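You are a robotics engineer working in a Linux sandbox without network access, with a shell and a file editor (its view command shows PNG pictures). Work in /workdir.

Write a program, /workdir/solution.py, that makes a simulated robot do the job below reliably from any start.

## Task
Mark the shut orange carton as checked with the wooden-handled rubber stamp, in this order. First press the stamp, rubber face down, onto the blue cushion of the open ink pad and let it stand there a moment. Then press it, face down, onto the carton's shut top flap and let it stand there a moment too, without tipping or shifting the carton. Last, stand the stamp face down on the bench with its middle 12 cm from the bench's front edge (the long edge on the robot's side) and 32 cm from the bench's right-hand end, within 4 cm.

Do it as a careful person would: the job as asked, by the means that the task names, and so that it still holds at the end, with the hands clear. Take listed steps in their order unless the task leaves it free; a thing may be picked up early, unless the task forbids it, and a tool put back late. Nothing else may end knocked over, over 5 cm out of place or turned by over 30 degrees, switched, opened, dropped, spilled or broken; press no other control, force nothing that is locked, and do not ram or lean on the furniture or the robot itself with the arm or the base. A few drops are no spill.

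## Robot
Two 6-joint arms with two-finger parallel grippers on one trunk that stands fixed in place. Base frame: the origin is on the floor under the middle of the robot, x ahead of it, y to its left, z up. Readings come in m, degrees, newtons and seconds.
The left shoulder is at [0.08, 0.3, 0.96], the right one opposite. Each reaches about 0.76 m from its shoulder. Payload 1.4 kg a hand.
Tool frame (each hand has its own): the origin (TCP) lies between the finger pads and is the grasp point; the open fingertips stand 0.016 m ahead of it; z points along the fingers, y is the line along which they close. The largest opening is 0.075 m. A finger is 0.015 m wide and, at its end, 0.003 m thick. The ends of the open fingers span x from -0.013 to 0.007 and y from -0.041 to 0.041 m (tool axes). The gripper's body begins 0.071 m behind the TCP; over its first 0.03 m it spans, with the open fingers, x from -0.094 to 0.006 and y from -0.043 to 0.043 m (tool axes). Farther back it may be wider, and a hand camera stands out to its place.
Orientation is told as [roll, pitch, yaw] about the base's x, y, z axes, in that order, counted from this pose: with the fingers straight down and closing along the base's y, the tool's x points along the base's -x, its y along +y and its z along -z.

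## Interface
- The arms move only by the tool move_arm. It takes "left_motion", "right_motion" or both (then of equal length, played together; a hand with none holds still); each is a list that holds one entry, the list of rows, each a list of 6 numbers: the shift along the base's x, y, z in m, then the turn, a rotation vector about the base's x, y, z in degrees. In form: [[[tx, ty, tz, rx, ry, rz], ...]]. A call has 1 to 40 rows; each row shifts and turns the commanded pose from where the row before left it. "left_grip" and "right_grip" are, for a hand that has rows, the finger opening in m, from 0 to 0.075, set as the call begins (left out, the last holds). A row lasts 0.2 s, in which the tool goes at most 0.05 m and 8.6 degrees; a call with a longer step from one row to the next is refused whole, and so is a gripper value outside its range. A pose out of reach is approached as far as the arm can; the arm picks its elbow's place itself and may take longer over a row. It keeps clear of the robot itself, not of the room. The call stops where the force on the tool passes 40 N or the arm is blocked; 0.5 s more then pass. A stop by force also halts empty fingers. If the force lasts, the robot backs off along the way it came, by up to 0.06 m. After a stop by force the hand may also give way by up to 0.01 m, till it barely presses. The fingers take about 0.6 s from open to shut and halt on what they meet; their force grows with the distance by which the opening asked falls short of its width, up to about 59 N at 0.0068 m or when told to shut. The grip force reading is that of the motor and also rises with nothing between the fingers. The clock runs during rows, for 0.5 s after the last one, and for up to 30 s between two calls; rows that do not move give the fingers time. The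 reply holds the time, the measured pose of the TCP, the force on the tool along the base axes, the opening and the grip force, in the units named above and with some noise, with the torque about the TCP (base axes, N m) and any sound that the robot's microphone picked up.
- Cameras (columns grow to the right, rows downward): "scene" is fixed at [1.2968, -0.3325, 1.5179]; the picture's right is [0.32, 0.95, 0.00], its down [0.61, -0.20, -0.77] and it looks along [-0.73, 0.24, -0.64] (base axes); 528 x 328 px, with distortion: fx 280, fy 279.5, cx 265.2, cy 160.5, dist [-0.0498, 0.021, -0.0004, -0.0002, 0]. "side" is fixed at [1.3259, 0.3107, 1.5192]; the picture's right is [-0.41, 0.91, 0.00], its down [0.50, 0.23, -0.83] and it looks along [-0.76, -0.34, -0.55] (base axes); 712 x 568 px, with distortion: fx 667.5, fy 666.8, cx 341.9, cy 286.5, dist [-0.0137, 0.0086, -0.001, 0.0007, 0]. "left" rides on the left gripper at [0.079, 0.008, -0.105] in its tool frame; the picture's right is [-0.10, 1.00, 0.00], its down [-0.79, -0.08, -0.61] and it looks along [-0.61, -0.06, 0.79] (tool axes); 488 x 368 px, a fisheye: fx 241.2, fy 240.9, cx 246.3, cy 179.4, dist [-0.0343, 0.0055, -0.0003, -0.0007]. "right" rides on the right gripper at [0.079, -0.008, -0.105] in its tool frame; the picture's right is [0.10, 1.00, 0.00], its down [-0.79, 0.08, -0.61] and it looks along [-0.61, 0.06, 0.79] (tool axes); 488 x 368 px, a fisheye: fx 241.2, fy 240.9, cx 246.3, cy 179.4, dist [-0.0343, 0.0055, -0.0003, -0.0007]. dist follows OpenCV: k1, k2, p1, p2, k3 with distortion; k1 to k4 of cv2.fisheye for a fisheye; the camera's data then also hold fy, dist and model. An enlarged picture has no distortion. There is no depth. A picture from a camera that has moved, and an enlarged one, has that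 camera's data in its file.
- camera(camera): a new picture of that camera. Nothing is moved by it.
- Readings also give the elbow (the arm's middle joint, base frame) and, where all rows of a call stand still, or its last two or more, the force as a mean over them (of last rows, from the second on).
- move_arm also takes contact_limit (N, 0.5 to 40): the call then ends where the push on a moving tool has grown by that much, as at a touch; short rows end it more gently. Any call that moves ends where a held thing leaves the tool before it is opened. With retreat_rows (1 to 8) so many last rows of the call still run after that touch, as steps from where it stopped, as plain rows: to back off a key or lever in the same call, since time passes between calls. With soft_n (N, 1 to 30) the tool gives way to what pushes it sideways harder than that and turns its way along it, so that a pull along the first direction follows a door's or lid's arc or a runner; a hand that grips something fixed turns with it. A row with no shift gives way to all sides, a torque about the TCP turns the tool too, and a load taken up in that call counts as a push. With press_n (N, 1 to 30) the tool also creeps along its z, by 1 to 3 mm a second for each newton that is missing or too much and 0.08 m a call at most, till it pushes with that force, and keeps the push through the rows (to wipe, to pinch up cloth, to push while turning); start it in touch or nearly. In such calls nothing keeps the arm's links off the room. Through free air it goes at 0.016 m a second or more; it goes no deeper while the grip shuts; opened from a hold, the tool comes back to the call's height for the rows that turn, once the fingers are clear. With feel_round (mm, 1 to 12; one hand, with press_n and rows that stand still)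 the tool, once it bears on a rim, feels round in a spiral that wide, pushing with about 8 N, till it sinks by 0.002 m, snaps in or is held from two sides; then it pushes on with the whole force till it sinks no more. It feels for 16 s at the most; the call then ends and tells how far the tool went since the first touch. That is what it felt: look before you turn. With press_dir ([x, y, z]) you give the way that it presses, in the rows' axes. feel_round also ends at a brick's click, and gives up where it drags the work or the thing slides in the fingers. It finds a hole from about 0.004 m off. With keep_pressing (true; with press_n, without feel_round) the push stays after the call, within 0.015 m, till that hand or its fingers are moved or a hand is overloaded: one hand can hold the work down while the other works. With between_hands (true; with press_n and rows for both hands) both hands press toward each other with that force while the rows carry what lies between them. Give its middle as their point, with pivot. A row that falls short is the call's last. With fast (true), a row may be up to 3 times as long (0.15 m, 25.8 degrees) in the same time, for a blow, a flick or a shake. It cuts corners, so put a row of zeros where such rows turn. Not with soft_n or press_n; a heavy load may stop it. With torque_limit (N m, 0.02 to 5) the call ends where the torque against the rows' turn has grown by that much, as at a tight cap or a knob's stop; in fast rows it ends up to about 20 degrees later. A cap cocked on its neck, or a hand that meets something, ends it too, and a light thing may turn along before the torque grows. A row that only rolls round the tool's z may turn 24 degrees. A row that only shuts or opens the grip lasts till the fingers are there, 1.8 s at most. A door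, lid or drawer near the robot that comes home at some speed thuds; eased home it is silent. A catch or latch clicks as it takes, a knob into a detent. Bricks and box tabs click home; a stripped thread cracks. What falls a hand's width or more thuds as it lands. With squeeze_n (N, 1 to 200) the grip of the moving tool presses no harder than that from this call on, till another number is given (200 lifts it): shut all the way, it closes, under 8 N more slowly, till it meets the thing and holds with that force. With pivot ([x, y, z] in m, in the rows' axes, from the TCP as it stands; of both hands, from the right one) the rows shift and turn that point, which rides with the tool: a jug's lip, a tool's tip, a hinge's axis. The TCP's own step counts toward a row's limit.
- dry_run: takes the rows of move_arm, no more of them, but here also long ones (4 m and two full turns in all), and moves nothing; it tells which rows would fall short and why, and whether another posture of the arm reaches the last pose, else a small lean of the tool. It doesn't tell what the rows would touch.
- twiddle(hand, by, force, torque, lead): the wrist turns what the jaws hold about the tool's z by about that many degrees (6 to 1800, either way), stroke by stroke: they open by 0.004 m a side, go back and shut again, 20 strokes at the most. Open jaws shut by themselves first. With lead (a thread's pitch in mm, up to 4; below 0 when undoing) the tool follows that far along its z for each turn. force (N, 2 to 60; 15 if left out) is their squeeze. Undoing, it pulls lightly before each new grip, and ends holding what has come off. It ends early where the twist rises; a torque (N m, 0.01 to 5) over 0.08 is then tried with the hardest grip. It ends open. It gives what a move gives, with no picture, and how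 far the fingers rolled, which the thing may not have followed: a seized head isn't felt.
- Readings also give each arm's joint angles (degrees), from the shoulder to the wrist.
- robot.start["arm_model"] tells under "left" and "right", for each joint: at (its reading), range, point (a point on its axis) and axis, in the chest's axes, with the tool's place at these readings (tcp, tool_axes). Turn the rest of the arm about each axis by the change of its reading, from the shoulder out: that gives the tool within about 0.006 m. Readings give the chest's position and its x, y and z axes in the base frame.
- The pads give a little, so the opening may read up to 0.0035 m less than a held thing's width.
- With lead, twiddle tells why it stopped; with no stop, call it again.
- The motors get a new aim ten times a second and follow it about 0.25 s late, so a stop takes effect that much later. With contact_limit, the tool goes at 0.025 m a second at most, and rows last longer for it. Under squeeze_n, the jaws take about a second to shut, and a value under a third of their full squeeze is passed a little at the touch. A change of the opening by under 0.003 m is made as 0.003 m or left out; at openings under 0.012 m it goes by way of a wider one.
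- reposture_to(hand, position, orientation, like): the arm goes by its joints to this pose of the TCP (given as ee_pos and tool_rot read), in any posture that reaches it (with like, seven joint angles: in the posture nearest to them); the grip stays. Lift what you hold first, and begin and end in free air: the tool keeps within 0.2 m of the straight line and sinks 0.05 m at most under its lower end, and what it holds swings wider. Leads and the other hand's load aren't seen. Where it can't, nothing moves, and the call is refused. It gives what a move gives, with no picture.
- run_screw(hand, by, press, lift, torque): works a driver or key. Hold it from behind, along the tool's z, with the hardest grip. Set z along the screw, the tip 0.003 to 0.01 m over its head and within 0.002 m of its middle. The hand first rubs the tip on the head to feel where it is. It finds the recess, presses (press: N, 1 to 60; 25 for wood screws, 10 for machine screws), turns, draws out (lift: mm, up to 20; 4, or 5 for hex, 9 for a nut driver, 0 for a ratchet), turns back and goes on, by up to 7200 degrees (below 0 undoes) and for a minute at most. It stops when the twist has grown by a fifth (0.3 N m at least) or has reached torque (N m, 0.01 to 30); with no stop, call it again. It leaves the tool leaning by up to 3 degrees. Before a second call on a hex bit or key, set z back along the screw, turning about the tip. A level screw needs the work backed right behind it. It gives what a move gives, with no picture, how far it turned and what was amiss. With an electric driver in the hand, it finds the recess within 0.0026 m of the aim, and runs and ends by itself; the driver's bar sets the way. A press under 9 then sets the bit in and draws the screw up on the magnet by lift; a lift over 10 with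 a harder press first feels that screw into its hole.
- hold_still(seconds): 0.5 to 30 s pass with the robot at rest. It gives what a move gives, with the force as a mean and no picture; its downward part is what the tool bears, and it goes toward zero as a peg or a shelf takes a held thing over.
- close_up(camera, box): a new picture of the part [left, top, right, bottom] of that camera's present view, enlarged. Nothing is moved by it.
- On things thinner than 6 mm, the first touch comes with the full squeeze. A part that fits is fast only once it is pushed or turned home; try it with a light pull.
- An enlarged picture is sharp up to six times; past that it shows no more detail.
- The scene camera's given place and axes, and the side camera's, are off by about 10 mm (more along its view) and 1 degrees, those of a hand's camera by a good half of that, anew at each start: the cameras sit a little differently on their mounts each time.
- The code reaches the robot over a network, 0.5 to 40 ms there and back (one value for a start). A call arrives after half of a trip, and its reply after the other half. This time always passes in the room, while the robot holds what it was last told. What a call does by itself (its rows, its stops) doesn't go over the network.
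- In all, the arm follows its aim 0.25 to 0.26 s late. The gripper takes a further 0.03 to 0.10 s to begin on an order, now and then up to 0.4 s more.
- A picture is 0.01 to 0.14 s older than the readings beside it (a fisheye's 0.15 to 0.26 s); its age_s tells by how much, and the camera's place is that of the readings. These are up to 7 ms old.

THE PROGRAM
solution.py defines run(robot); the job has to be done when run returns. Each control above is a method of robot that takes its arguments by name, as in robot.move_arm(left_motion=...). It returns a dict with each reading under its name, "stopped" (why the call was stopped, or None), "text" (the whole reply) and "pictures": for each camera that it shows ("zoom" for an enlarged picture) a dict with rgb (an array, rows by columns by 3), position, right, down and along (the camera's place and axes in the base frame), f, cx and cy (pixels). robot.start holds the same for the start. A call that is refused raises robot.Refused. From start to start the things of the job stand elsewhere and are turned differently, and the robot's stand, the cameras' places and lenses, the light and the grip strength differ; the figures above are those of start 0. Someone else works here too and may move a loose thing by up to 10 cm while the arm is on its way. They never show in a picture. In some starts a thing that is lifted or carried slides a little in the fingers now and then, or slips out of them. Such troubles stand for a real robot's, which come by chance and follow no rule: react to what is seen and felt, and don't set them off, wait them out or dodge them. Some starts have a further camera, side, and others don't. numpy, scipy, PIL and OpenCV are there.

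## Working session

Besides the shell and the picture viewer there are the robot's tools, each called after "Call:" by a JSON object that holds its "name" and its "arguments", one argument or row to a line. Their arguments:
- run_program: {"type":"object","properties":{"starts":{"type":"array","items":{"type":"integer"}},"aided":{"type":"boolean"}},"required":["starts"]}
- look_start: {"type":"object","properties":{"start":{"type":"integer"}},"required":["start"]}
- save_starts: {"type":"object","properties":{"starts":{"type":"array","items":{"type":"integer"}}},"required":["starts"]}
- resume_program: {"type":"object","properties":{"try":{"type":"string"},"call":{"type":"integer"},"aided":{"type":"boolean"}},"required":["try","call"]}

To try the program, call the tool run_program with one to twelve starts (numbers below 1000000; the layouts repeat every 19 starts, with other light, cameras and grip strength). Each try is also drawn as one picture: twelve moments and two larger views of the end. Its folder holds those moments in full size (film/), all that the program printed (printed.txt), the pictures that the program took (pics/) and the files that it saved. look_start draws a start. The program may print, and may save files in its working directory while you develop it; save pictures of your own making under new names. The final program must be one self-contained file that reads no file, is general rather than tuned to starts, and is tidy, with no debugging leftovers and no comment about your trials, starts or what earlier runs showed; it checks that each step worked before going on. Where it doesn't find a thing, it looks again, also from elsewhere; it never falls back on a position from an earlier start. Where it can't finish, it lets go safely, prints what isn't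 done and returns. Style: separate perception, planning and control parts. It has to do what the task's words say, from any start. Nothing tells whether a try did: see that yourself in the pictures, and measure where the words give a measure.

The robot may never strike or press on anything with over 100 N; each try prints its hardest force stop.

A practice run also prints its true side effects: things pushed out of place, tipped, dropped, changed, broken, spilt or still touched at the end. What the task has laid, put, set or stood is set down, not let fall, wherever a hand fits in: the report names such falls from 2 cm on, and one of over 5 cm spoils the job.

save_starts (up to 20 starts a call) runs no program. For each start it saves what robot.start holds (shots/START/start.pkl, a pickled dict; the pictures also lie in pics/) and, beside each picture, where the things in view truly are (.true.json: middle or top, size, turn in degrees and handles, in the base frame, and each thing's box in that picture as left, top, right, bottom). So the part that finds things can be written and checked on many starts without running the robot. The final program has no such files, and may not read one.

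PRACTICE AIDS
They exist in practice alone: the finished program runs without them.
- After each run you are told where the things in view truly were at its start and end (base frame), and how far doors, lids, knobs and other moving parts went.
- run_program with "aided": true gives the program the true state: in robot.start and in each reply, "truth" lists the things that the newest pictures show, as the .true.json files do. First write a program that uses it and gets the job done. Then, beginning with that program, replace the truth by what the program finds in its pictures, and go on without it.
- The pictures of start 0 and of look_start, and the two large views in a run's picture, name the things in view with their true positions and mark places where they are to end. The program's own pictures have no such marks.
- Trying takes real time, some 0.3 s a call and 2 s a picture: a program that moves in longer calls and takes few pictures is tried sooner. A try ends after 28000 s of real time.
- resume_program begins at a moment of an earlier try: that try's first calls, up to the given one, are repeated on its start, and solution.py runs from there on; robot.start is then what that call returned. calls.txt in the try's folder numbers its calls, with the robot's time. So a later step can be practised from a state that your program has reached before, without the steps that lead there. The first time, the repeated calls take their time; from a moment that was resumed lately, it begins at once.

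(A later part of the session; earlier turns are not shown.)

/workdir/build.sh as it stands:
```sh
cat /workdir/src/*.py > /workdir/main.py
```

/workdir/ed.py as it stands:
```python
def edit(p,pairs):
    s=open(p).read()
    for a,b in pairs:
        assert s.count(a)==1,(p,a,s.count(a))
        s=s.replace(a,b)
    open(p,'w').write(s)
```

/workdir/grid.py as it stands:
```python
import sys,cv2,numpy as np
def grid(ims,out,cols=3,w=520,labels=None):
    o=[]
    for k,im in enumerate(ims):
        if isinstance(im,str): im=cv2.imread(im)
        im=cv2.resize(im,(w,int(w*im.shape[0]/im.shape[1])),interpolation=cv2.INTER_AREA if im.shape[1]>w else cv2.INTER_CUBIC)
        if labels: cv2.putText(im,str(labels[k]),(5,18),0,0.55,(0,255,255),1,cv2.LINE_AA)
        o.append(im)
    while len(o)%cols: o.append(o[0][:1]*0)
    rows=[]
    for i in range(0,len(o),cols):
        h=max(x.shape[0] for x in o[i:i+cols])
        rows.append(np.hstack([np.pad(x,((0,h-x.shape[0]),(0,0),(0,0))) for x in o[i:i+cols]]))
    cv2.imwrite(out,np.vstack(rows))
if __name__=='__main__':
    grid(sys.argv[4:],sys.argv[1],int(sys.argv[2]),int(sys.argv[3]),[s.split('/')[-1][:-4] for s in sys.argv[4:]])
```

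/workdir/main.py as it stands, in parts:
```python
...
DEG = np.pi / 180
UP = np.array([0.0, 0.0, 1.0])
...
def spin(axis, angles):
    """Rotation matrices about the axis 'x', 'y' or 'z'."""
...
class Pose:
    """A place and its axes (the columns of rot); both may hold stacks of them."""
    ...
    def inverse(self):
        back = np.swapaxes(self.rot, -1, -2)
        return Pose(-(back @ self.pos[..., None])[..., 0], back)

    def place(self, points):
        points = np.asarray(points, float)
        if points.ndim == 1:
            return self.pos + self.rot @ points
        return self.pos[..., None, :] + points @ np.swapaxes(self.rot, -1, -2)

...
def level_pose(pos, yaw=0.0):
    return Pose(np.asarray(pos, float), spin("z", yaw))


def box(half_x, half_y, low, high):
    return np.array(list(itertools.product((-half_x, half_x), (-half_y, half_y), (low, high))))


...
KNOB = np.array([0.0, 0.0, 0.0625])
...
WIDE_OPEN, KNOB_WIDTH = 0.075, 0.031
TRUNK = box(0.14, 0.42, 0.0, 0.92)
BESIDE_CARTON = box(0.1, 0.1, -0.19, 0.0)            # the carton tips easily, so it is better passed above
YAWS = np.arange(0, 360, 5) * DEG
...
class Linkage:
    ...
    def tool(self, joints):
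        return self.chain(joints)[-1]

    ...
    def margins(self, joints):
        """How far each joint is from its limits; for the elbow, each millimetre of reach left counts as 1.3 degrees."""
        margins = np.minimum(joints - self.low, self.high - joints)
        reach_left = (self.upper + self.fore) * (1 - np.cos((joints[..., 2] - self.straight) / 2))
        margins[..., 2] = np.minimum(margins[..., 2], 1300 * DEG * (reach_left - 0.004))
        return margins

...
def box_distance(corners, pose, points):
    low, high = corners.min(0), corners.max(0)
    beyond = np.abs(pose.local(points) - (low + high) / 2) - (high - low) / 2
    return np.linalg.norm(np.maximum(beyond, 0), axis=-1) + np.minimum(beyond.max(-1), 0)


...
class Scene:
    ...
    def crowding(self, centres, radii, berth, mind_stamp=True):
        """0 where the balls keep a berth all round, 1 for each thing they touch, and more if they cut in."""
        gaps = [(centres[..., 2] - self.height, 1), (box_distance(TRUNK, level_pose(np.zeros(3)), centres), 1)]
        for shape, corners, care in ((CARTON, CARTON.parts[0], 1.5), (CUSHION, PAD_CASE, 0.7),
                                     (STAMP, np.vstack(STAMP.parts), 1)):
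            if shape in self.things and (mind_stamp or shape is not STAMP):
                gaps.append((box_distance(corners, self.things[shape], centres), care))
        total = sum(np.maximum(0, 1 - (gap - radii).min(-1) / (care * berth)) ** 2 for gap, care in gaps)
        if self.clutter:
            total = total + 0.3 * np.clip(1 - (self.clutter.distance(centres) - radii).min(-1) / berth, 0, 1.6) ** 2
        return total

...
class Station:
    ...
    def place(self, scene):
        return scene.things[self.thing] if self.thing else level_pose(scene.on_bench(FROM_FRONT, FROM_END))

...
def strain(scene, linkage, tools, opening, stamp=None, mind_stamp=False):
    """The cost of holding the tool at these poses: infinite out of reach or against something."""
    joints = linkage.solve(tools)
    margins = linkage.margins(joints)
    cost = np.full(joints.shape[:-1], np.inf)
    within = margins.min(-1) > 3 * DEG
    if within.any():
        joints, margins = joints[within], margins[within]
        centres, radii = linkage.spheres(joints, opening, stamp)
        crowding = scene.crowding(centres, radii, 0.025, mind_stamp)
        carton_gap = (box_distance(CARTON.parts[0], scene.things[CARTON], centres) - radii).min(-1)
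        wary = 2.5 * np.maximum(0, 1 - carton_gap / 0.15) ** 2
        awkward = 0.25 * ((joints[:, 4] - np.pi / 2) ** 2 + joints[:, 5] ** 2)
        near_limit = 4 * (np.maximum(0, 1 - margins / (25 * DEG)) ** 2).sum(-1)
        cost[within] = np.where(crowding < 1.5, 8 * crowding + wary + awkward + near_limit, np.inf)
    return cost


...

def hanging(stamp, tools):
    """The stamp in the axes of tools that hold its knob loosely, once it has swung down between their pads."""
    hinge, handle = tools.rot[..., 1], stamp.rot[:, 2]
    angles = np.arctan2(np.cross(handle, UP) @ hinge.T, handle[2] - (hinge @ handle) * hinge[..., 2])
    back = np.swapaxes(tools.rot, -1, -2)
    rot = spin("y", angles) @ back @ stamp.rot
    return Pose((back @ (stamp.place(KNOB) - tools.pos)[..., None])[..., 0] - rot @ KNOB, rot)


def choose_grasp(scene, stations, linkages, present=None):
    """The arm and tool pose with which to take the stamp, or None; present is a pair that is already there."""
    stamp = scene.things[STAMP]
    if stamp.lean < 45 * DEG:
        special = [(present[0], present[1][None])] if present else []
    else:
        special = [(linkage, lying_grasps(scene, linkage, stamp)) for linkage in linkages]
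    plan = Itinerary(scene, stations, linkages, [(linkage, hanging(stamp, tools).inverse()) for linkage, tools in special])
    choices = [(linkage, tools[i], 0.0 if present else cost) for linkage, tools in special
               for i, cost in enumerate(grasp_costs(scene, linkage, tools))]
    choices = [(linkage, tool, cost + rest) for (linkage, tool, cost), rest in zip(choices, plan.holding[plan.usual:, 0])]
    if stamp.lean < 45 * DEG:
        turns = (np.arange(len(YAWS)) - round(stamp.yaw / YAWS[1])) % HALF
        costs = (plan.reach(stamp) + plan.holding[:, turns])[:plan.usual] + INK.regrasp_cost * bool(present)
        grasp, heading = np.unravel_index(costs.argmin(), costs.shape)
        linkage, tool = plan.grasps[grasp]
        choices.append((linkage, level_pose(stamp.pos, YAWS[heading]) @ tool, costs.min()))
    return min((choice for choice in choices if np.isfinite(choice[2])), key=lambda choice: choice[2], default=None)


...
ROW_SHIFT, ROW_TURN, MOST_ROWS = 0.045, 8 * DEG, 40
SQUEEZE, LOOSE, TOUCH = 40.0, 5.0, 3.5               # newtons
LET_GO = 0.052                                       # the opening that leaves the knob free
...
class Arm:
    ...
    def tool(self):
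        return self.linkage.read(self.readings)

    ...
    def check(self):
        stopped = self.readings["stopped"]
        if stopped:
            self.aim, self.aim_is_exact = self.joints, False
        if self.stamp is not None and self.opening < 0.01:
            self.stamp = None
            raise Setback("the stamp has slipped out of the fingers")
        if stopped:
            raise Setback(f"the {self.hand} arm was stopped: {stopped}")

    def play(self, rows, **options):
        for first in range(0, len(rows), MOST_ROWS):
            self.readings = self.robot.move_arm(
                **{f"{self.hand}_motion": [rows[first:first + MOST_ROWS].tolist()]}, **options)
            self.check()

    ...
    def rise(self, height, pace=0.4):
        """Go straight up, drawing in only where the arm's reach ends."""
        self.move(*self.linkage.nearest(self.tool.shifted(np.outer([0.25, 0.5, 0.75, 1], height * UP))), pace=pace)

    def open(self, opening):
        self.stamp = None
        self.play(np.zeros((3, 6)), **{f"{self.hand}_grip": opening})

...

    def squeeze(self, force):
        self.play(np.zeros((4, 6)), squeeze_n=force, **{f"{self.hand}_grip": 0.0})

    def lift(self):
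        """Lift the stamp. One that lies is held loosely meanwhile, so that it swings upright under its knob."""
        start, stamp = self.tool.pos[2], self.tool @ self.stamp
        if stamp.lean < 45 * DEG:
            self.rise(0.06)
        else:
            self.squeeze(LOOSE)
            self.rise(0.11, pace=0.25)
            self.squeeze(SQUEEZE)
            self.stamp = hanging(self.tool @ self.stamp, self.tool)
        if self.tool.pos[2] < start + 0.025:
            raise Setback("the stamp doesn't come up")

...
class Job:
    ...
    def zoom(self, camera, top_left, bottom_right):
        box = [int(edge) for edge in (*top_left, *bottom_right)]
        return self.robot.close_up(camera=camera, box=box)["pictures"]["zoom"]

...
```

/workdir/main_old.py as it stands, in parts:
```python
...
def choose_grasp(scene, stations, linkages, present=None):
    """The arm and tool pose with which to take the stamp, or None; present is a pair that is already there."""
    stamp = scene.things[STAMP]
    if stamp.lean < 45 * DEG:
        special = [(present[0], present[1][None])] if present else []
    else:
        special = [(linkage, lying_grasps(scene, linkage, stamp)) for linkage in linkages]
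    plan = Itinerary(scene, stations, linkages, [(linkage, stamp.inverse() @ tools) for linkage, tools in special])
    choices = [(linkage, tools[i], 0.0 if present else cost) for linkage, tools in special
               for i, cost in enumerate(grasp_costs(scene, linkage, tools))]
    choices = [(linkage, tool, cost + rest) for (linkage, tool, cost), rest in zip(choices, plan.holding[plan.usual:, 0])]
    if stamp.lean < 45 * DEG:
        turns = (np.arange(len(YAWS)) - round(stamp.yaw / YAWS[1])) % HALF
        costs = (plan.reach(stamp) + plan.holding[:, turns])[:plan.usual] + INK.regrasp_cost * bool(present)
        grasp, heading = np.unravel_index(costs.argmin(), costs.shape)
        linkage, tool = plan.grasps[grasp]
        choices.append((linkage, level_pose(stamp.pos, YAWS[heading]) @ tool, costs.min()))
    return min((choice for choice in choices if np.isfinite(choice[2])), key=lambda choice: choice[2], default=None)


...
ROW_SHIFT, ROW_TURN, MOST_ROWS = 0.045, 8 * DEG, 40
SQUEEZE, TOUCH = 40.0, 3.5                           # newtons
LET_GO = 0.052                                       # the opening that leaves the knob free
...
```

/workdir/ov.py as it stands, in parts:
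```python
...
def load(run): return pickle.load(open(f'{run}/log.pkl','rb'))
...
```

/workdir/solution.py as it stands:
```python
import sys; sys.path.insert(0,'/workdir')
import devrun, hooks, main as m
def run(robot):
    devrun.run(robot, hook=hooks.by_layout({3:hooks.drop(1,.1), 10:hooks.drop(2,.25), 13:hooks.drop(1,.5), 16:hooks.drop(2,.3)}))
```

```bash
cd /workdir && python - <<'E'
from ed import edit
edit('src/c_planning.py',[
('''def hanging(stamp, tools):
    """The stamp in the axes of tools that hold its knob loosely, once it has swung down between their pads."""
    hinge, handle = tools.rot[..., 1], stamp.rot[:, 2]
    angles = np.arctan2(np.cross(handle, UP) @ hinge.T, handle[2] - (hinge @ handle) * hinge[..., 2])
    back = np.swapaxes(tools.rot, -1, -2)
    rot = spin("y", angles) @ back @ stamp.rot
    return Pose((back @ (stamp.place(KNOB) - tools.pos)[..., None])[..., 0] - rot @ KNOB, rot)


''',''),
('[(linkage, hanging(stamp, tools).inverse()) for linkage, tools in special])','[(linkage, stamp.inverse() @ tools) for linkage, tools in special])'),
('''    within = margins.min(-1) > 3 * DEG
''','''    within = (margins.min(-1) > 3 * DEG) & (box_distance(TRUNK, BASE, (tools @ linkage.mount).pos) > CAMERA_BERTH)
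'''),
('''TRUNK = box(0.14, 0.42, 0.0, 0.92)
''','''BASE, TRUNK = level_pose(np.zeros(3)), box(0.14, 0.42, 0.0, 0.92)
CAMERA_BERTH = 0.055                                 # the robot keeps a hand's camera about so far from its trunk
'''),
('box_distance(TRUNK, level_pose(np.zeros(3)), centres)','box_distance(TRUNK, BASE, centres)'),
])
edit('src/d_control.py',[
('SQUEEZE, LOOSE, TOUCH = 40.0, 5.0, 3.5               # newtons','SQUEEZE, TOUCH = 40.0, 3.5                           # newtons'),
('''    def squeeze(self, force):
        self.play(np.zeros((4, 6)), squeeze_n=force, **{f"{self.hand}_grip": 0.0})

    def lift(self):
        """Lift the stamp. One that lies is held loosely meanwhile, so that it swings upright under its knob."""
        start, stamp = self.tool.pos[2], self.tool @ self.stamp
        if stamp.lean < 45 * DEG:
            self.rise(0.06)
        else:
            self.squeeze(LOOSE)
            self.rise(0.11, pace=0.25)
            self.squeeze(SQUEEZE)
            self.stamp = hanging(self.tool @ self.stamp, self.tool)
        if''','''    def lift(self):
        start = self.tool.pos[2]
        self.rise(0.06)
        if'''),
('''        if stopped:
            self.aim, self.aim_is_exact = self.joints, False
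''','''        if stopped or "out of reach" in self.readings["text"]:
            self.aim, self.aim_is_exact = self.joints, False
'''),
])
E
sh build.sh; python - <<'E'
import pickle,numpy as np, main as m
D=pickle.load(open('/workdir/runs/016_start45/log.pkl','rb'))
print({(n,'text' in r) for n,k,r in D['log']}, 'text' in D['start'])
E
cp main.py solution.py; awk 'length>120' main.py
```

```text
{('hold_still', True), ('close_up', True), ('move_arm', True), ('reposture_to', True), ('camera', True)} True
GRASPS = tools_at(KNOB, np.array([hand_axes(0, tilt * DEG, roll * DEG) for tilt in (*range(-60, 50, 10), *range(50, 76, 5))
    choices = [(linkage, tool, cost + rest) for (linkage, tool, cost), rest in zip(choices, plan.holding[plan.usual:, 0])]
    away = np.linalg.norm(tools.pos - near.pos, axis=1) + 0.2 * np.linalg.norm(turn_vector(tools.rot @ near.rot.T), axis=1)
        shifts = np.array([up * UP + back * inward for up in (0.02, 0.06, 0.12, 0.19, 0.26) for back in (0, 0.07, 0.14)])
            self.readings = self.robot.reposture_to(hand=self.hand, position=tool.pos.tolist(), orientation=turned.tolist(),
        return pictures + [self.overview(camera) for camera in ("side", "scene") if camera in self.robot.start["pictures"]]
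                self.scene = Scene({**self.scene.things, **things}, height, corner, Clutter(pictures, height), pictures[-1])
        self.travel(arm, choose_viewpoint(self.scene, arm.linkage, near, points, steep, picture, arm.opening, arm.stamp))
```

Call:
{"name": "run_program", "arguments": {
  "starts": [100,101,102,103]
}}

```text
start 100: the program ran to its end; ended at 245 s after 153 calls; force stops 0; side effects: none; picture: runs/020_start100/film.png
truly, at the start (base frame, m): rubber stamp middle [0.535, 0.061, 0.799], turned 110.0 degrees; ink pad top [0.719, -0.038, 0.774], turned 73.0 degrees; carton flap middle [0.497, -0.16, 0.95], turned to -0.0 degrees (shut 0.0, open 150.0); packing bench top [0.66, 0.0, 0.76], turned -90.0 degrees; fan carton middle [0.5, -0.16, 0.855], turned -90.0 degrees; trim strip middle [0.665, 0.24, 0.801], turned 0.0 degrees; trim strip middle [0.665, 0.415, 0.801], turned 0.0 degrees; finished hand fan middle [0.676, 0.24, 0.783], turned 0.0 degrees; finished hand fan middle [0.676, 0.415, 0.783], turned 0.0 degrees; batch card middle [0.67, -0.17, 0.76], turned -90.0 degrees; fan head middle [0.764, 0.24, 0.788], turned to 0.0 degrees (shut 0.0, open 80.0); fan impeller middle [0.765, 0.233, 0.788], turned to 0.0 degrees (shut 0.0, open 360.0); fan impeller middle [0.765, 0.408, 0.788], turned to 0.0 degrees (shut 0.0, open 360.0); fan head middle [0.764, 0.415, 0.788], turned to 0.0 degrees (shut 0.0, open 80.0); battery cell middle [0.805, 0.345, 0.792], turned -90.0 degrees; ink pad middle [0.684, -0.028, 0.768], turned 73.0 degrees
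truly, at the end (base frame, m): rubber stamp middle [0.437, 0.005, 0.799], turned 85.0 degrees; ink pad top [0.719, -0.038, 0.774], turned 73.0 degrees; carton flap middle [0.496, -0.157, 0.95], turned to -0.0 degrees (shut 0.0, open 150.0); packing bench top [0.66, 0.0, 0.76], turned -90.0 degrees; fan carton middle [0.498, -0.157, 0.855], turned -86.0 degrees
truly, parts that move: carton flap turns from 0 (shut) to 150 (open) degrees: -0 at the start, -0 to -0 on the way, -0 at the end; fan head turns from 0 (shut) to 80 (open) degrees: 0 at the start, 0 to 0 on the way, 0 at the end; fan impeller turns from 0 (shut) to 360 (open) degrees: 0 at the start, 0 to 0 on the way, 0 at the end; fan impeller turns from 0 (shut) to 360 (open) degrees: 0 at the start, 0 to 0 on the way, 0 at the end; fan head turns from 0 (shut) to 80 (open) degrees: 0 at the start, 0 to 0 on the way, 0 at the end; fan head turns from 0 (shut) to 80 (open) degrees: 0 at the start, 0 to 0 on the way, 0 at the end; fan impeller turns from 0 (shut) to 360 (open) degrees: 0 at the start, 0 to 0 on the way, 0 at the end; top pedestal drawer slides from 0 (shut) to 455 (open) mm: 0 at the start, 0 to 0 on the way, 0 at the end
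The carton is stamped, and the stamp stands at its place.

start 101: the program ran to its end; ended at 210 s after 133 calls; force stops 0; side effects: none; picture: runs/020_start101/film.png
truly, at the start (base frame, m): rubber stamp middle [0.555, 0.186, 0.799], turned 39.0 degrees; ink pad top [0.76, 0.111, 0.774], turned 46.0 degrees; carton flap middle [0.547, -0.11, 0.95], turned to -0.0 degrees (shut 0.0, open 150.0); packing bench top [0.71, 0.05, 0.76], turned -90.0 degrees; fan carton middle [0.55, -0.11, 0.855], turned -90.0 degrees; trim strip middle [0.715, 0.29, 0.801], turned 0.0 degrees; finished hand fan middle [0.726, 0.29, 0.783], turned 0.0 degrees; fan button middle [0.742, 0.302, 0.784], slid to -0.0 (shut 0.0, open 0.001); trim strip middle [0.715, 0.465, 0.801], turned 0.0 degrees; finished hand fan middle [0.726, 0.465, 0.783], turned 0.0 degrees; batch card middle [0.72, -0.12, 0.76], turned -90.0 degrees; ink pad middle [0.734, 0.136, 0.768], turned 46.0 degrees; fan head middle [0.814, 0.29, 0.788], turned to 0.0 degrees (shut 0.0, open 80.0)
truly, at the end (base frame, m): rubber stamp middle [0.483, 0.06, 0.799], turned 13.0 degrees; ink pad top [0.76, 0.111, 0.774], turned 46.0 degrees; carton flap middle [0.547, -0.11, 0.95], turned to -0.0 degrees (shut 0.0, open 150.0); packing bench top [0.71, 0.05, 0.76], turned -90.0 degrees
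truly, parts that move: carton flap turns from 0 (shut) to 150 (open) degrees: -0 at the start, -0 to -0 on the way, -0 at the end; fan button slides from 0 (shut) to 1 (open) mm: -0 at the start, -0 to -0 on the way, -0 at the end; fan head turns from 0 (shut) to 80 (open) degrees: 0 at the start, 0 to 0 on the way, 0 at the end; fan head turns from 0 (shut) to 80 (open) degrees: 0 at the start, 0 to 0 on the way, 0 at the end; fan head turns from 0 (shut) to 80 (open) degrees: 0 at the start, 0 to 0 on the way, 0 at the end; top pedestal drawer slides from 0 (shut) to 455 (open) mm: 0 at the start, 0 to 0 on the way, 0 at the end; fan impeller turns from 0 (shut) to 360 (open) degrees: 0 at the start, 0 to 0 on the way, 0 at the end
The carton is stamped, and the stamp stands at its place.

start 102: the program ran to its end; ended at 194 s after 118 calls; force stops 0; side effects: none; picture: runs/020_start102/film.png
truly, at the start (base frame, m): rubber stamp middle [0.485, 0.216, 0.799], turned -101.0 degrees; ink pad top [0.625, 0.012, 0.774], turned 172.0 degrees; carton flap middle [0.497, -0.16, 0.95], turned to -0.0 degrees (shut 0.0, open 150.0); packing bench top [0.66, 0.0, 0.76], turned -90.0 degrees; fan carton middle [0.5, -0.16, 0.855], turned -90.0 degrees; trim strip middle [0.665, 0.24, 0.801], turned 0.0 degrees; trim strip middle [0.665, 0.415, 0.801], turned 0.0 degrees; finished hand fan middle [0.676, 0.24, 0.783], turned 0.0 degrees; fan button middle [0.692, 0.252, 0.784], slid to -0.0 (shut 0.0, open 0.001); finished hand fan middle [0.676, 0.415, 0.783], turned 0.0 degrees; batch card middle [0.67, -0.17, 0.76], turned -90.0 degrees; fan head middle [0.764, 0.24, 0.788], turned to 0.0 degrees (shut 0.0, open 80.0); ink pad middle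 [0.62, -0.024, 0.768], turned 172.0 degrees; fan impeller middle [0.765, 0.233, 0.788], turned to 0.0 degrees (shut 0.0, open 360.0); fan impeller middle [0.765, 0.408, 0.788], turned to 0.0 degrees (shut 0.0, open 360.0); fan head middle [0.764, 0.415, 0.788], turned to 0.0 degrees (shut 0.0, open 80.0)
truly, at the end (base frame, m): rubber stamp middle [0.43, 0.003, 0.799], turned -177.0 degrees; ink pad top [0.625, 0.012, 0.774], turned 172.0 degrees; carton flap middle [0.497, -0.16, 0.95], turned to -0.0 degrees (shut 0.0, open 150.0); packing bench top [0.66, 0.0, 0.76], turned -90.0 degrees; fan carton middle [0.5, -0.16, 0.855], turned -90.0 degrees
truly, parts that move: carton flap turns from 0 (shut) to 150 (open) degrees: -0 at the start, -0 to -0 on the way, -0 at the end; fan button slides from 0 (shut) to 1 (open) mm: -0 at the start, -0 to -0 on the way, -0 at the end; fan head turns from 0 (shut) to 80 (open) degrees: 0 at the start, 0 to 0 on the way, 0 at the end; fan impeller turns from 0 (shut) to 360 (open) degrees: 0 at the start, 0 to 0 on the way, 0 at the end; fan impeller turns from 0 (shut) to 360 (open) degrees: 0 at the start, 0 to 0 on the way, 0 at the end; fan head turns from 0 (shut) to 80 (open) degrees: 0 at the start, 0 to 0 on the way, 0 at the end; fan head turns from 0 (shut) to 80 (open) degrees: 0 at the start, 0 to 0 on the way, 0 at the end; fan impeller turns from 0 (shut) to 360 (open) degrees: 0 at the start, 0 to 0 on the way, 0 at the end
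The carton is stamped, and the stamp stands at its place.

start 103: the program ran to its end; ended at 195 s after 116 calls; force stops 0; side effects: none; picture: runs/020_start103/film.png
truly, at the start (base frame, m): rubber stamp middle [0.42, 0.024, 0.799], turned 30.0 degrees; ink pad top [0.576, 0.123, 0.774], turned 178.0 degrees; carton flap middle [0.447, -0.21, 0.95], turned to -0.0 degrees (shut 0.0, open 150.0); packing bench top [0.61, -0.05, 0.76], turned -90.0 degrees; fan carton middle [0.45, -0.21, 0.855], turned -90.0 degrees; trim strip middle [0.615, 0.365, 0.801], turned 0.0 degrees; trim strip middle [0.615, 0.19, 0.801], turned 0.0 degrees; finished hand fan middle [0.626, 0.365, 0.783], turned 0.0 degrees; finished hand fan middle [0.626, 0.19, 0.783], turned 0.0 degrees; ink pad middle [0.575, 0.087, 0.768], turned 178.0 degrees; fan impeller middle [0.715, 0.358, 0.788], turned to 0.0 degrees (shut 0.0, open 360.0); fan head middle [0.714, 0.365, 0.788], turned to 0.0 degrees (shut 0.0, open 80.0); batch card middle [0.62, -0.22, 0.76], turned -90.0 degrees; fan head middle [0.714, 0.19, 0.788], turned to 0.0 degrees (shut 0.0, open 80.0); fan impeller middle [0.715, 0.183, 0.788], turned to 0.0 degrees (shut 0.0, open 360.0); battery cell middle [0.755, 0.295, 0.792], turned -90.0 degrees
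truly, at the end (base frame, m): rubber stamp middle [0.375, -0.044, 0.799], turned -3.0 degrees; ink pad top [0.576, 0.123, 0.774], turned 178.0 degrees; carton flap middle [0.447, -0.21, 0.95], turned to -0.0 degrees (shut 0.0, open 150.0); packing bench top [0.61, -0.05, 0.76], turned -90.0 degrees; fan carton middle [0.45, -0.21, 0.855], turned -90.0 degrees
truly, parts that move: carton flap turns from 0 (shut) to 150 (open) degrees: -0 at the start, -0 to -0 on the way, -0 at the end; fan impeller turns from 0 (shut) to 360 (open) degrees: 0 at the start, 0 to 0 on the way, 0 at the end; fan head turns from 0 (shut) to 80 (open) degrees: 0 at the start, 0 to 0 on the way, 0 at the end; fan head turns from 0 (shut) to 80 (open) degrees: 0 at the start, 0 to 0 on the way, 0 at the end; fan impeller turns from 0 (shut) to 360 (open) degrees: 0 at the start, 0 to 0 on the way, 0 at the end; fan head turns from 0 (shut) to 80 (open) degrees: 0 at the start, 0 to 0 on the way, 0 at the end; fan impeller turns from 0 (shut) to 360 (open) degrees: 0 at the start, 0 to 0 on the way, 0 at the end; fan button slides from 0 (shut) to 1 (open) mm: -0 at the start, -0 to -0 on the way, -0 at the end
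The carton is stamped, and the stamp stands at its place.
```

View /workdir/runs/020_start100/film.png

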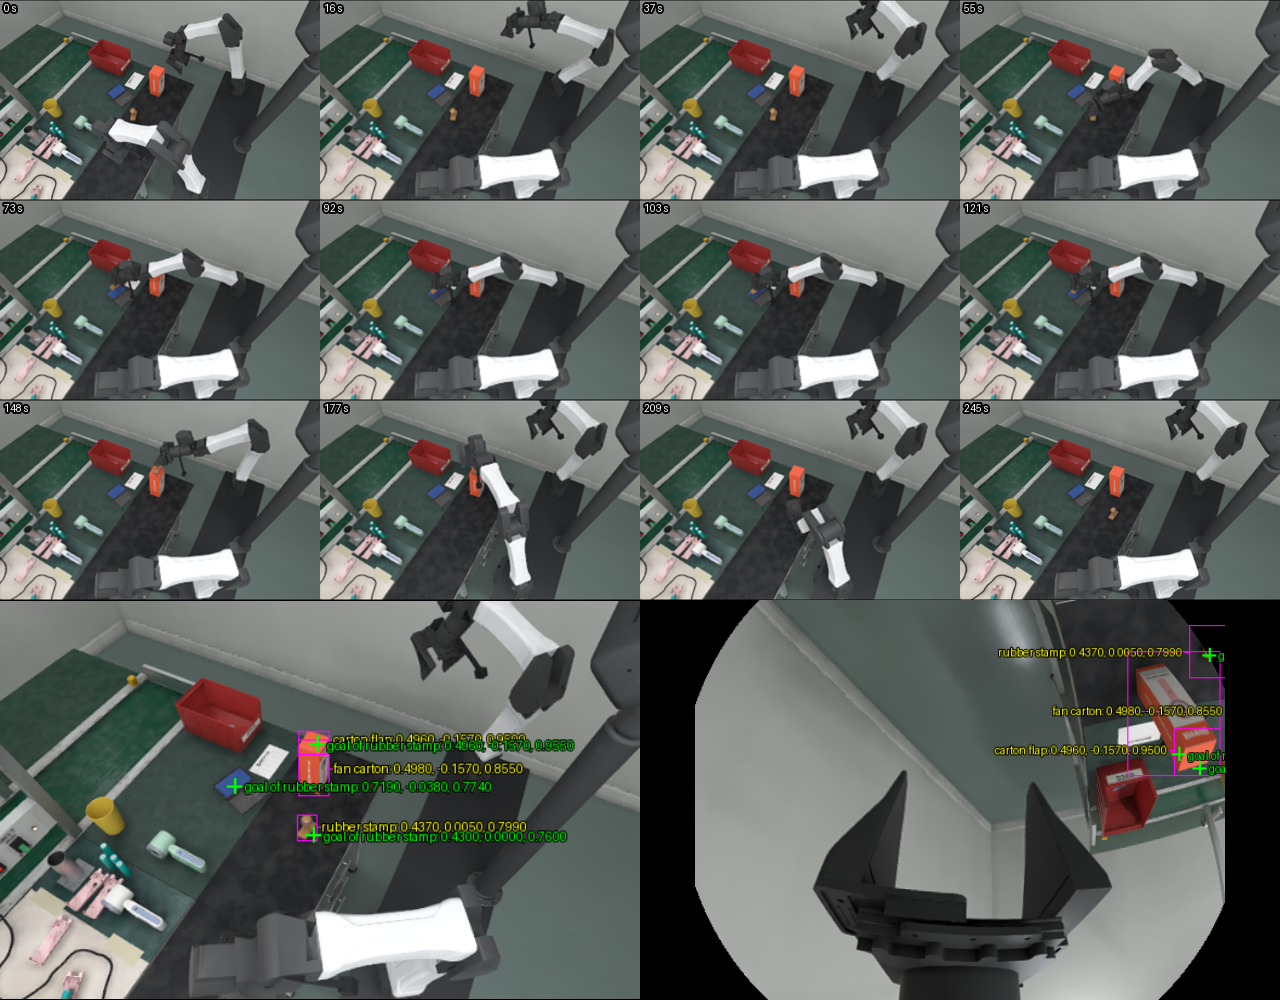

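```bash
cd /workdir && ls runs/020_start100 runs/020_start100/pics | head -80; sed -n 85,135p runs/020_start100/calls.txt | cut -c1-200
```

```text
runs/020_start100:
calls.txt
film
film.png
pics
printed.txt
solution.py

runs/020_start100/pics:
000_left.json
000_left.png
000_right.json
000_right.png
000_scene.json
000_scene.png
000_side.json
000_side.png
004_zoom.json
004_zoom.png
011_zoom.json
011_zoom.png
016_left.json
016_left.png
018_left.json
018_left.png
022_right.json
022_right.png
024_right.json
024_right.png
027_zoom.json
027_zoom.png
028_zoom.json
028_zoom.png
029_zoom.json
029_zoom.png
033_right.json
033_right.png
035_right.json
035_right.png
040_right.json
040_right.png
049_right.json
049_right.png
050_zoom.json
050_zoom.png
052_right.json
052_right.png
057_right.json
057_right.png
062_right.json
062_right.png
101_right.json
101_right.png
108_right.json
108_right.png
109_zoom.json
109_zoom.png
112_right.json
112_right.png
114_right.json
114_right.png
128_right.json
128_right.png
133_zoom.json
133_zoom.png
136_left.json
136_left.png
138_left.json
138_left.png
141_left.json
141_left.png
149_left.json
149_left.png
153_left.json
153_left.png
167_left.json
167_left.png
173_left.json
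173_left.png
175_left.json
85 130.8 s move_arm
86 132.7 s move_arm
87 132.7 s camera
88 134.0 s close_up
89 139.5 s move_arm
90 139.5 s camera
91 142.7 s move_arm
92 142.7 s camera
93 144.9 s move_arm
94 146.4 s move_arm
95 147.6 s move_arm
96 148.7 s move_arm
97 150.0 s move_arm
98 151.1 s move_arm
99 153.0 s move_arm
100 155.6 s hold_still
101 158.1 s move_arm
102 159.4 s move_arm
103 161.9 s hold_still
104 161.9 s camera
105 164.3 s move_arm
106 166.4 s move_arm
107 170.4 s move_arm
108 170.4 s close_up
109 177.0 s move_arm
110 177.0 s camera
111 178.9 s move_arm
112 178.9 s camera
113 181.5 s move_arm
114 182.6 s move_arm
115 182.6 s camera
116 184.0 s move_arm
117 185.3 s move_arm
118 186.7 s move_arm
119 187.6 s move_arm
120 191.1 s move_arm
121 192.8 s move_arm
122 192.8 s camera
123 198.8 s move_arm
124 200.1 s move_arm
125 200.1 s camera
126 201.9 s move_arm
127 203.2 s move_arm
128 204.3 s move_arm
129 205.7 s move_arm
130 207.8 s move_arm
131 209.3 s move_arm
132 210.4 s move_arm
133 211.7 s move_arm
134 213.0 s move_arm
135 214.8 s move_arm
```

```bash
cd /workdir && ls runs/020_start100/pics | grep png | tail -22 | tr '\n' ' '; python - <<'E'
import cv2,numpy as np,json,glob
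from grid import grid
L=[];lab=[]
for f in sorted(glob.glob('runs/020_start100/pics/*zoom.png')):
    j=json.load(open(f[:-4]+'.json')); im=cv2.imread(f)
    p=np.array([.5,-.16,.87])-j['position']; x,y,z=p@np.array(j['right']),p@np.array(j['down']),p@np.array(j['along'])
    if j['position'][2]<1.3: continue
    u,v=int(j['f']*x/z+j['cx']),int(j['f']*y/z+j['cy'])
    c=cv2.getRectSubPix(im,(160,160),(u,v)); L.append(cv2.resize(c,None,fx=3,fy=3,interpolation=cv2.INTER_CUBIC)); lab.append(f[-12:])
grid(L,'v/a.png',4,400,lab)
E
```

```text
052_right.png 057_right.png 062_right.png 101_right.png 108_right.png 109_zoom.png 112_right.png 114_right.png 128_right.png 133_zoom.png 136_left.png 138_left.png 141_left.png 149_left.png 153_left.png 167_left.png 173_left.png 175_left.png 179_right.png 181_right.png 183_zoom.png 184_zoom.png 
```

View /workdir/v/a.png

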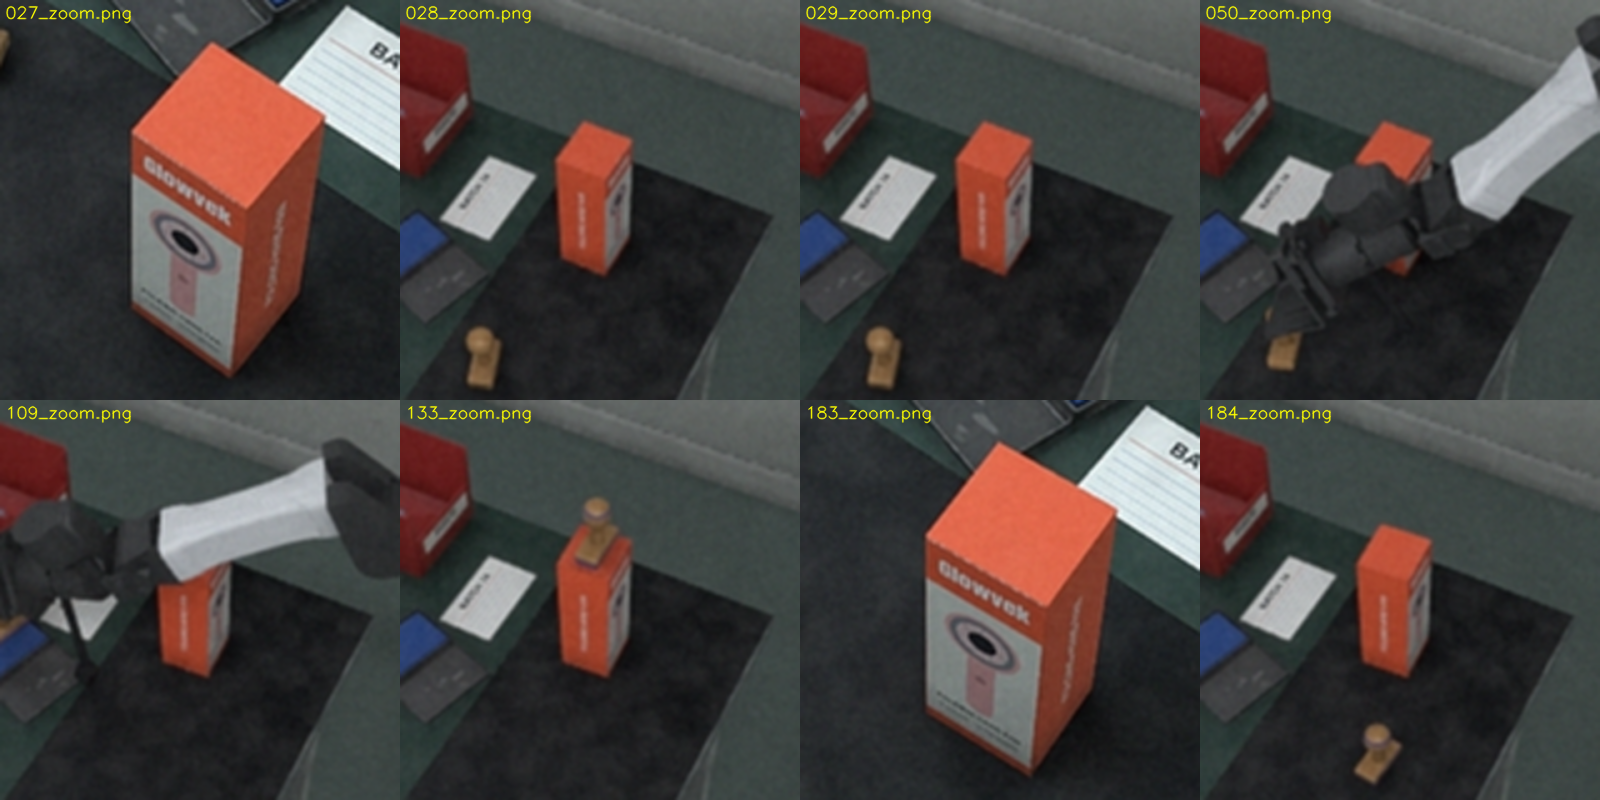

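```bash
cd /workdir && python - <<'E'
import cv2,numpy as np,json,glob
from grid import grid
def crop(n):
    f=f'runs/020_start100/pics/{n:03d}_zoom.png'
    j=json.load(open(f[:-4]+'.json')); im=cv2.imread(f)
    p=np.array([.5,-.16,.87])-j['position']; x,y,z=p@np.array(j['right']),p@np.array(j['down']),p@np.array(j['along'])
    u,v=int(j['f']*x/z+j['cx']),int(j['f']*y/z+j['cy'])
    return cv2.getRectSubPix(im,(100,100),(u,v)).astype(float)
a=crop(28)
L=[cv2.resize(np.clip(128+2*(crop(n)-a),0,255).astype(np.uint8),None,fx=4,fy=4,interpolation=0) for n in (29,50,109,133,184)]
grid(L,'v/a.png',5,320,[str(n) for n in (29,50,109,133,184)])
E
```

```text
(no output)
```

View /workdir/v/a.png

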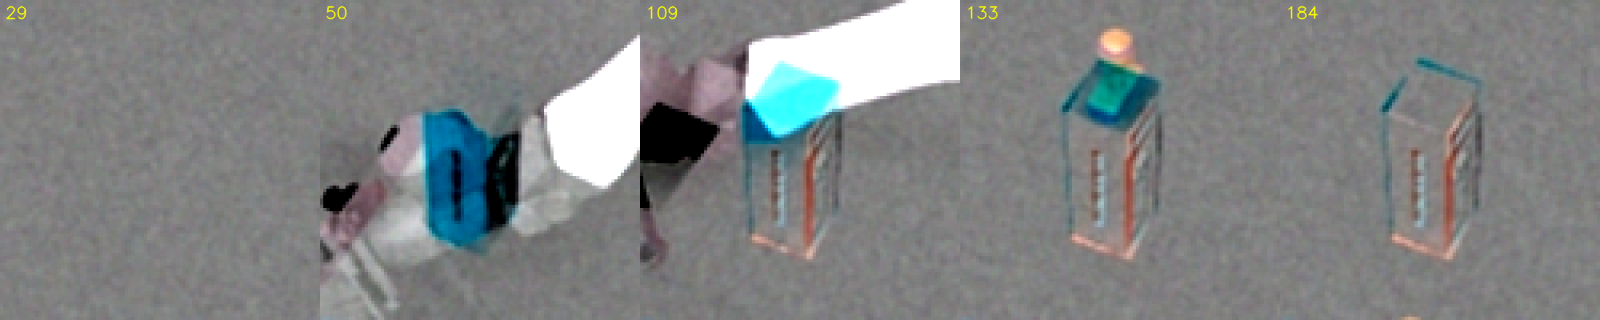

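```bash
cd /workdir && cp main.py good_v1.py && printf "import sys; sys.path.insert(0,'/workdir')\nfrom devrun import run\n" > solution.py
```

```text
(no output)
```

Call:
{"name": "run_program", "arguments": {
  "starts": [100],
  "aided": true
}}

```text
start 100: the program ran to its end; ended at 316 s after 209 calls; force stops 0; side effects: none; picture: runs/021_start100/film.png
truly, at the start (base frame, m): rubber stamp middle [0.535, 0.061, 0.799], turned 110.0 degrees; ink pad top [0.719, -0.038, 0.774], turned 73.0 degrees; carton flap middle [0.497, -0.16, 0.95], turned to -0.0 degrees (shut 0.0, open 150.0); packing bench top [0.66, 0.0, 0.76], turned -90.0 degrees; fan carton middle [0.5, -0.16, 0.855], turned -90.0 degrees; trim strip middle [0.665, 0.24, 0.801], turned 0.0 degrees; trim strip middle [0.665, 0.415, 0.801], turned 0.0 degrees; finished hand fan middle [0.676, 0.24, 0.783], turned 0.0 degrees; finished hand fan middle [0.676, 0.415, 0.783], turned 0.0 degrees; batch card middle [0.67, -0.17, 0.76], turned -90.0 degrees; fan head middle [0.764, 0.24, 0.788], turned to 0.0 degrees (shut 0.0, open 80.0); fan impeller middle [0.765, 0.233, 0.788], turned to 0.0 degrees (shut 0.0, open 360.0); fan impeller middle [0.765, 0.408, 0.788], turned to 0.0 degrees (shut 0.0, open 360.0); fan head middle [0.764, 0.415, 0.788], turned to 0.0 degrees (shut 0.0, open 80.0); battery cell middle [0.805, 0.345, 0.792], turned -90.0 degrees; ink pad middle [0.684, -0.028, 0.768], turned 73.0 degrees
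truly, at the end (base frame, m): rubber stamp middle [0.44, 0.003, 0.799], turned 58.0 degrees; ink pad top [0.719, -0.039, 0.774], turned 73.0 degrees; carton flap middle [0.497, -0.16, 0.95], turned to -0.0 degrees (shut 0.0, open 150.0); packing bench top [0.66, 0.0, 0.76], turned -90.0 degrees; fan carton middle [0.5, -0.16, 0.855], turned -90.0 degrees
truly, parts that move: carton flap turns from 0 (shut) to 150 (open) degrees: -0 at the start, -0 to -0 on the way, -0 at the end; fan head turns from 0 (shut) to 80 (open) degrees: 0 at the start, 0 to 0 on the way, 0 at the end; fan impeller turns from 0 (shut) to 360 (open) degrees: 0 at the start, 0 to 0 on the way, 0 at the end; fan impeller turns from 0 (shut) to 360 (open) degrees: 0 at the start, 0 to 0 on the way, 0 at the end; fan head turns from 0 (shut) to 80 (open) degrees: 0 at the start, 0 to 0 on the way, 0 at the end; fan head turns from 0 (shut) to 80 (open) degrees: 0 at the start, 0 to 0 on the way, 0 at the end; fan impeller turns from 0 (shut) to 360 (open) degrees: 0 at the start, 0 to 0 on the way, 0 at the end; top pedestal drawer slides from 0 (shut) to 455 (open) mm: 0 at the start, 0 to 0 on the way, 0 at the end
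[209] The carton is stamped, and the stamp stands at its place.
[209] END t 315.5 cpu 35.1
```

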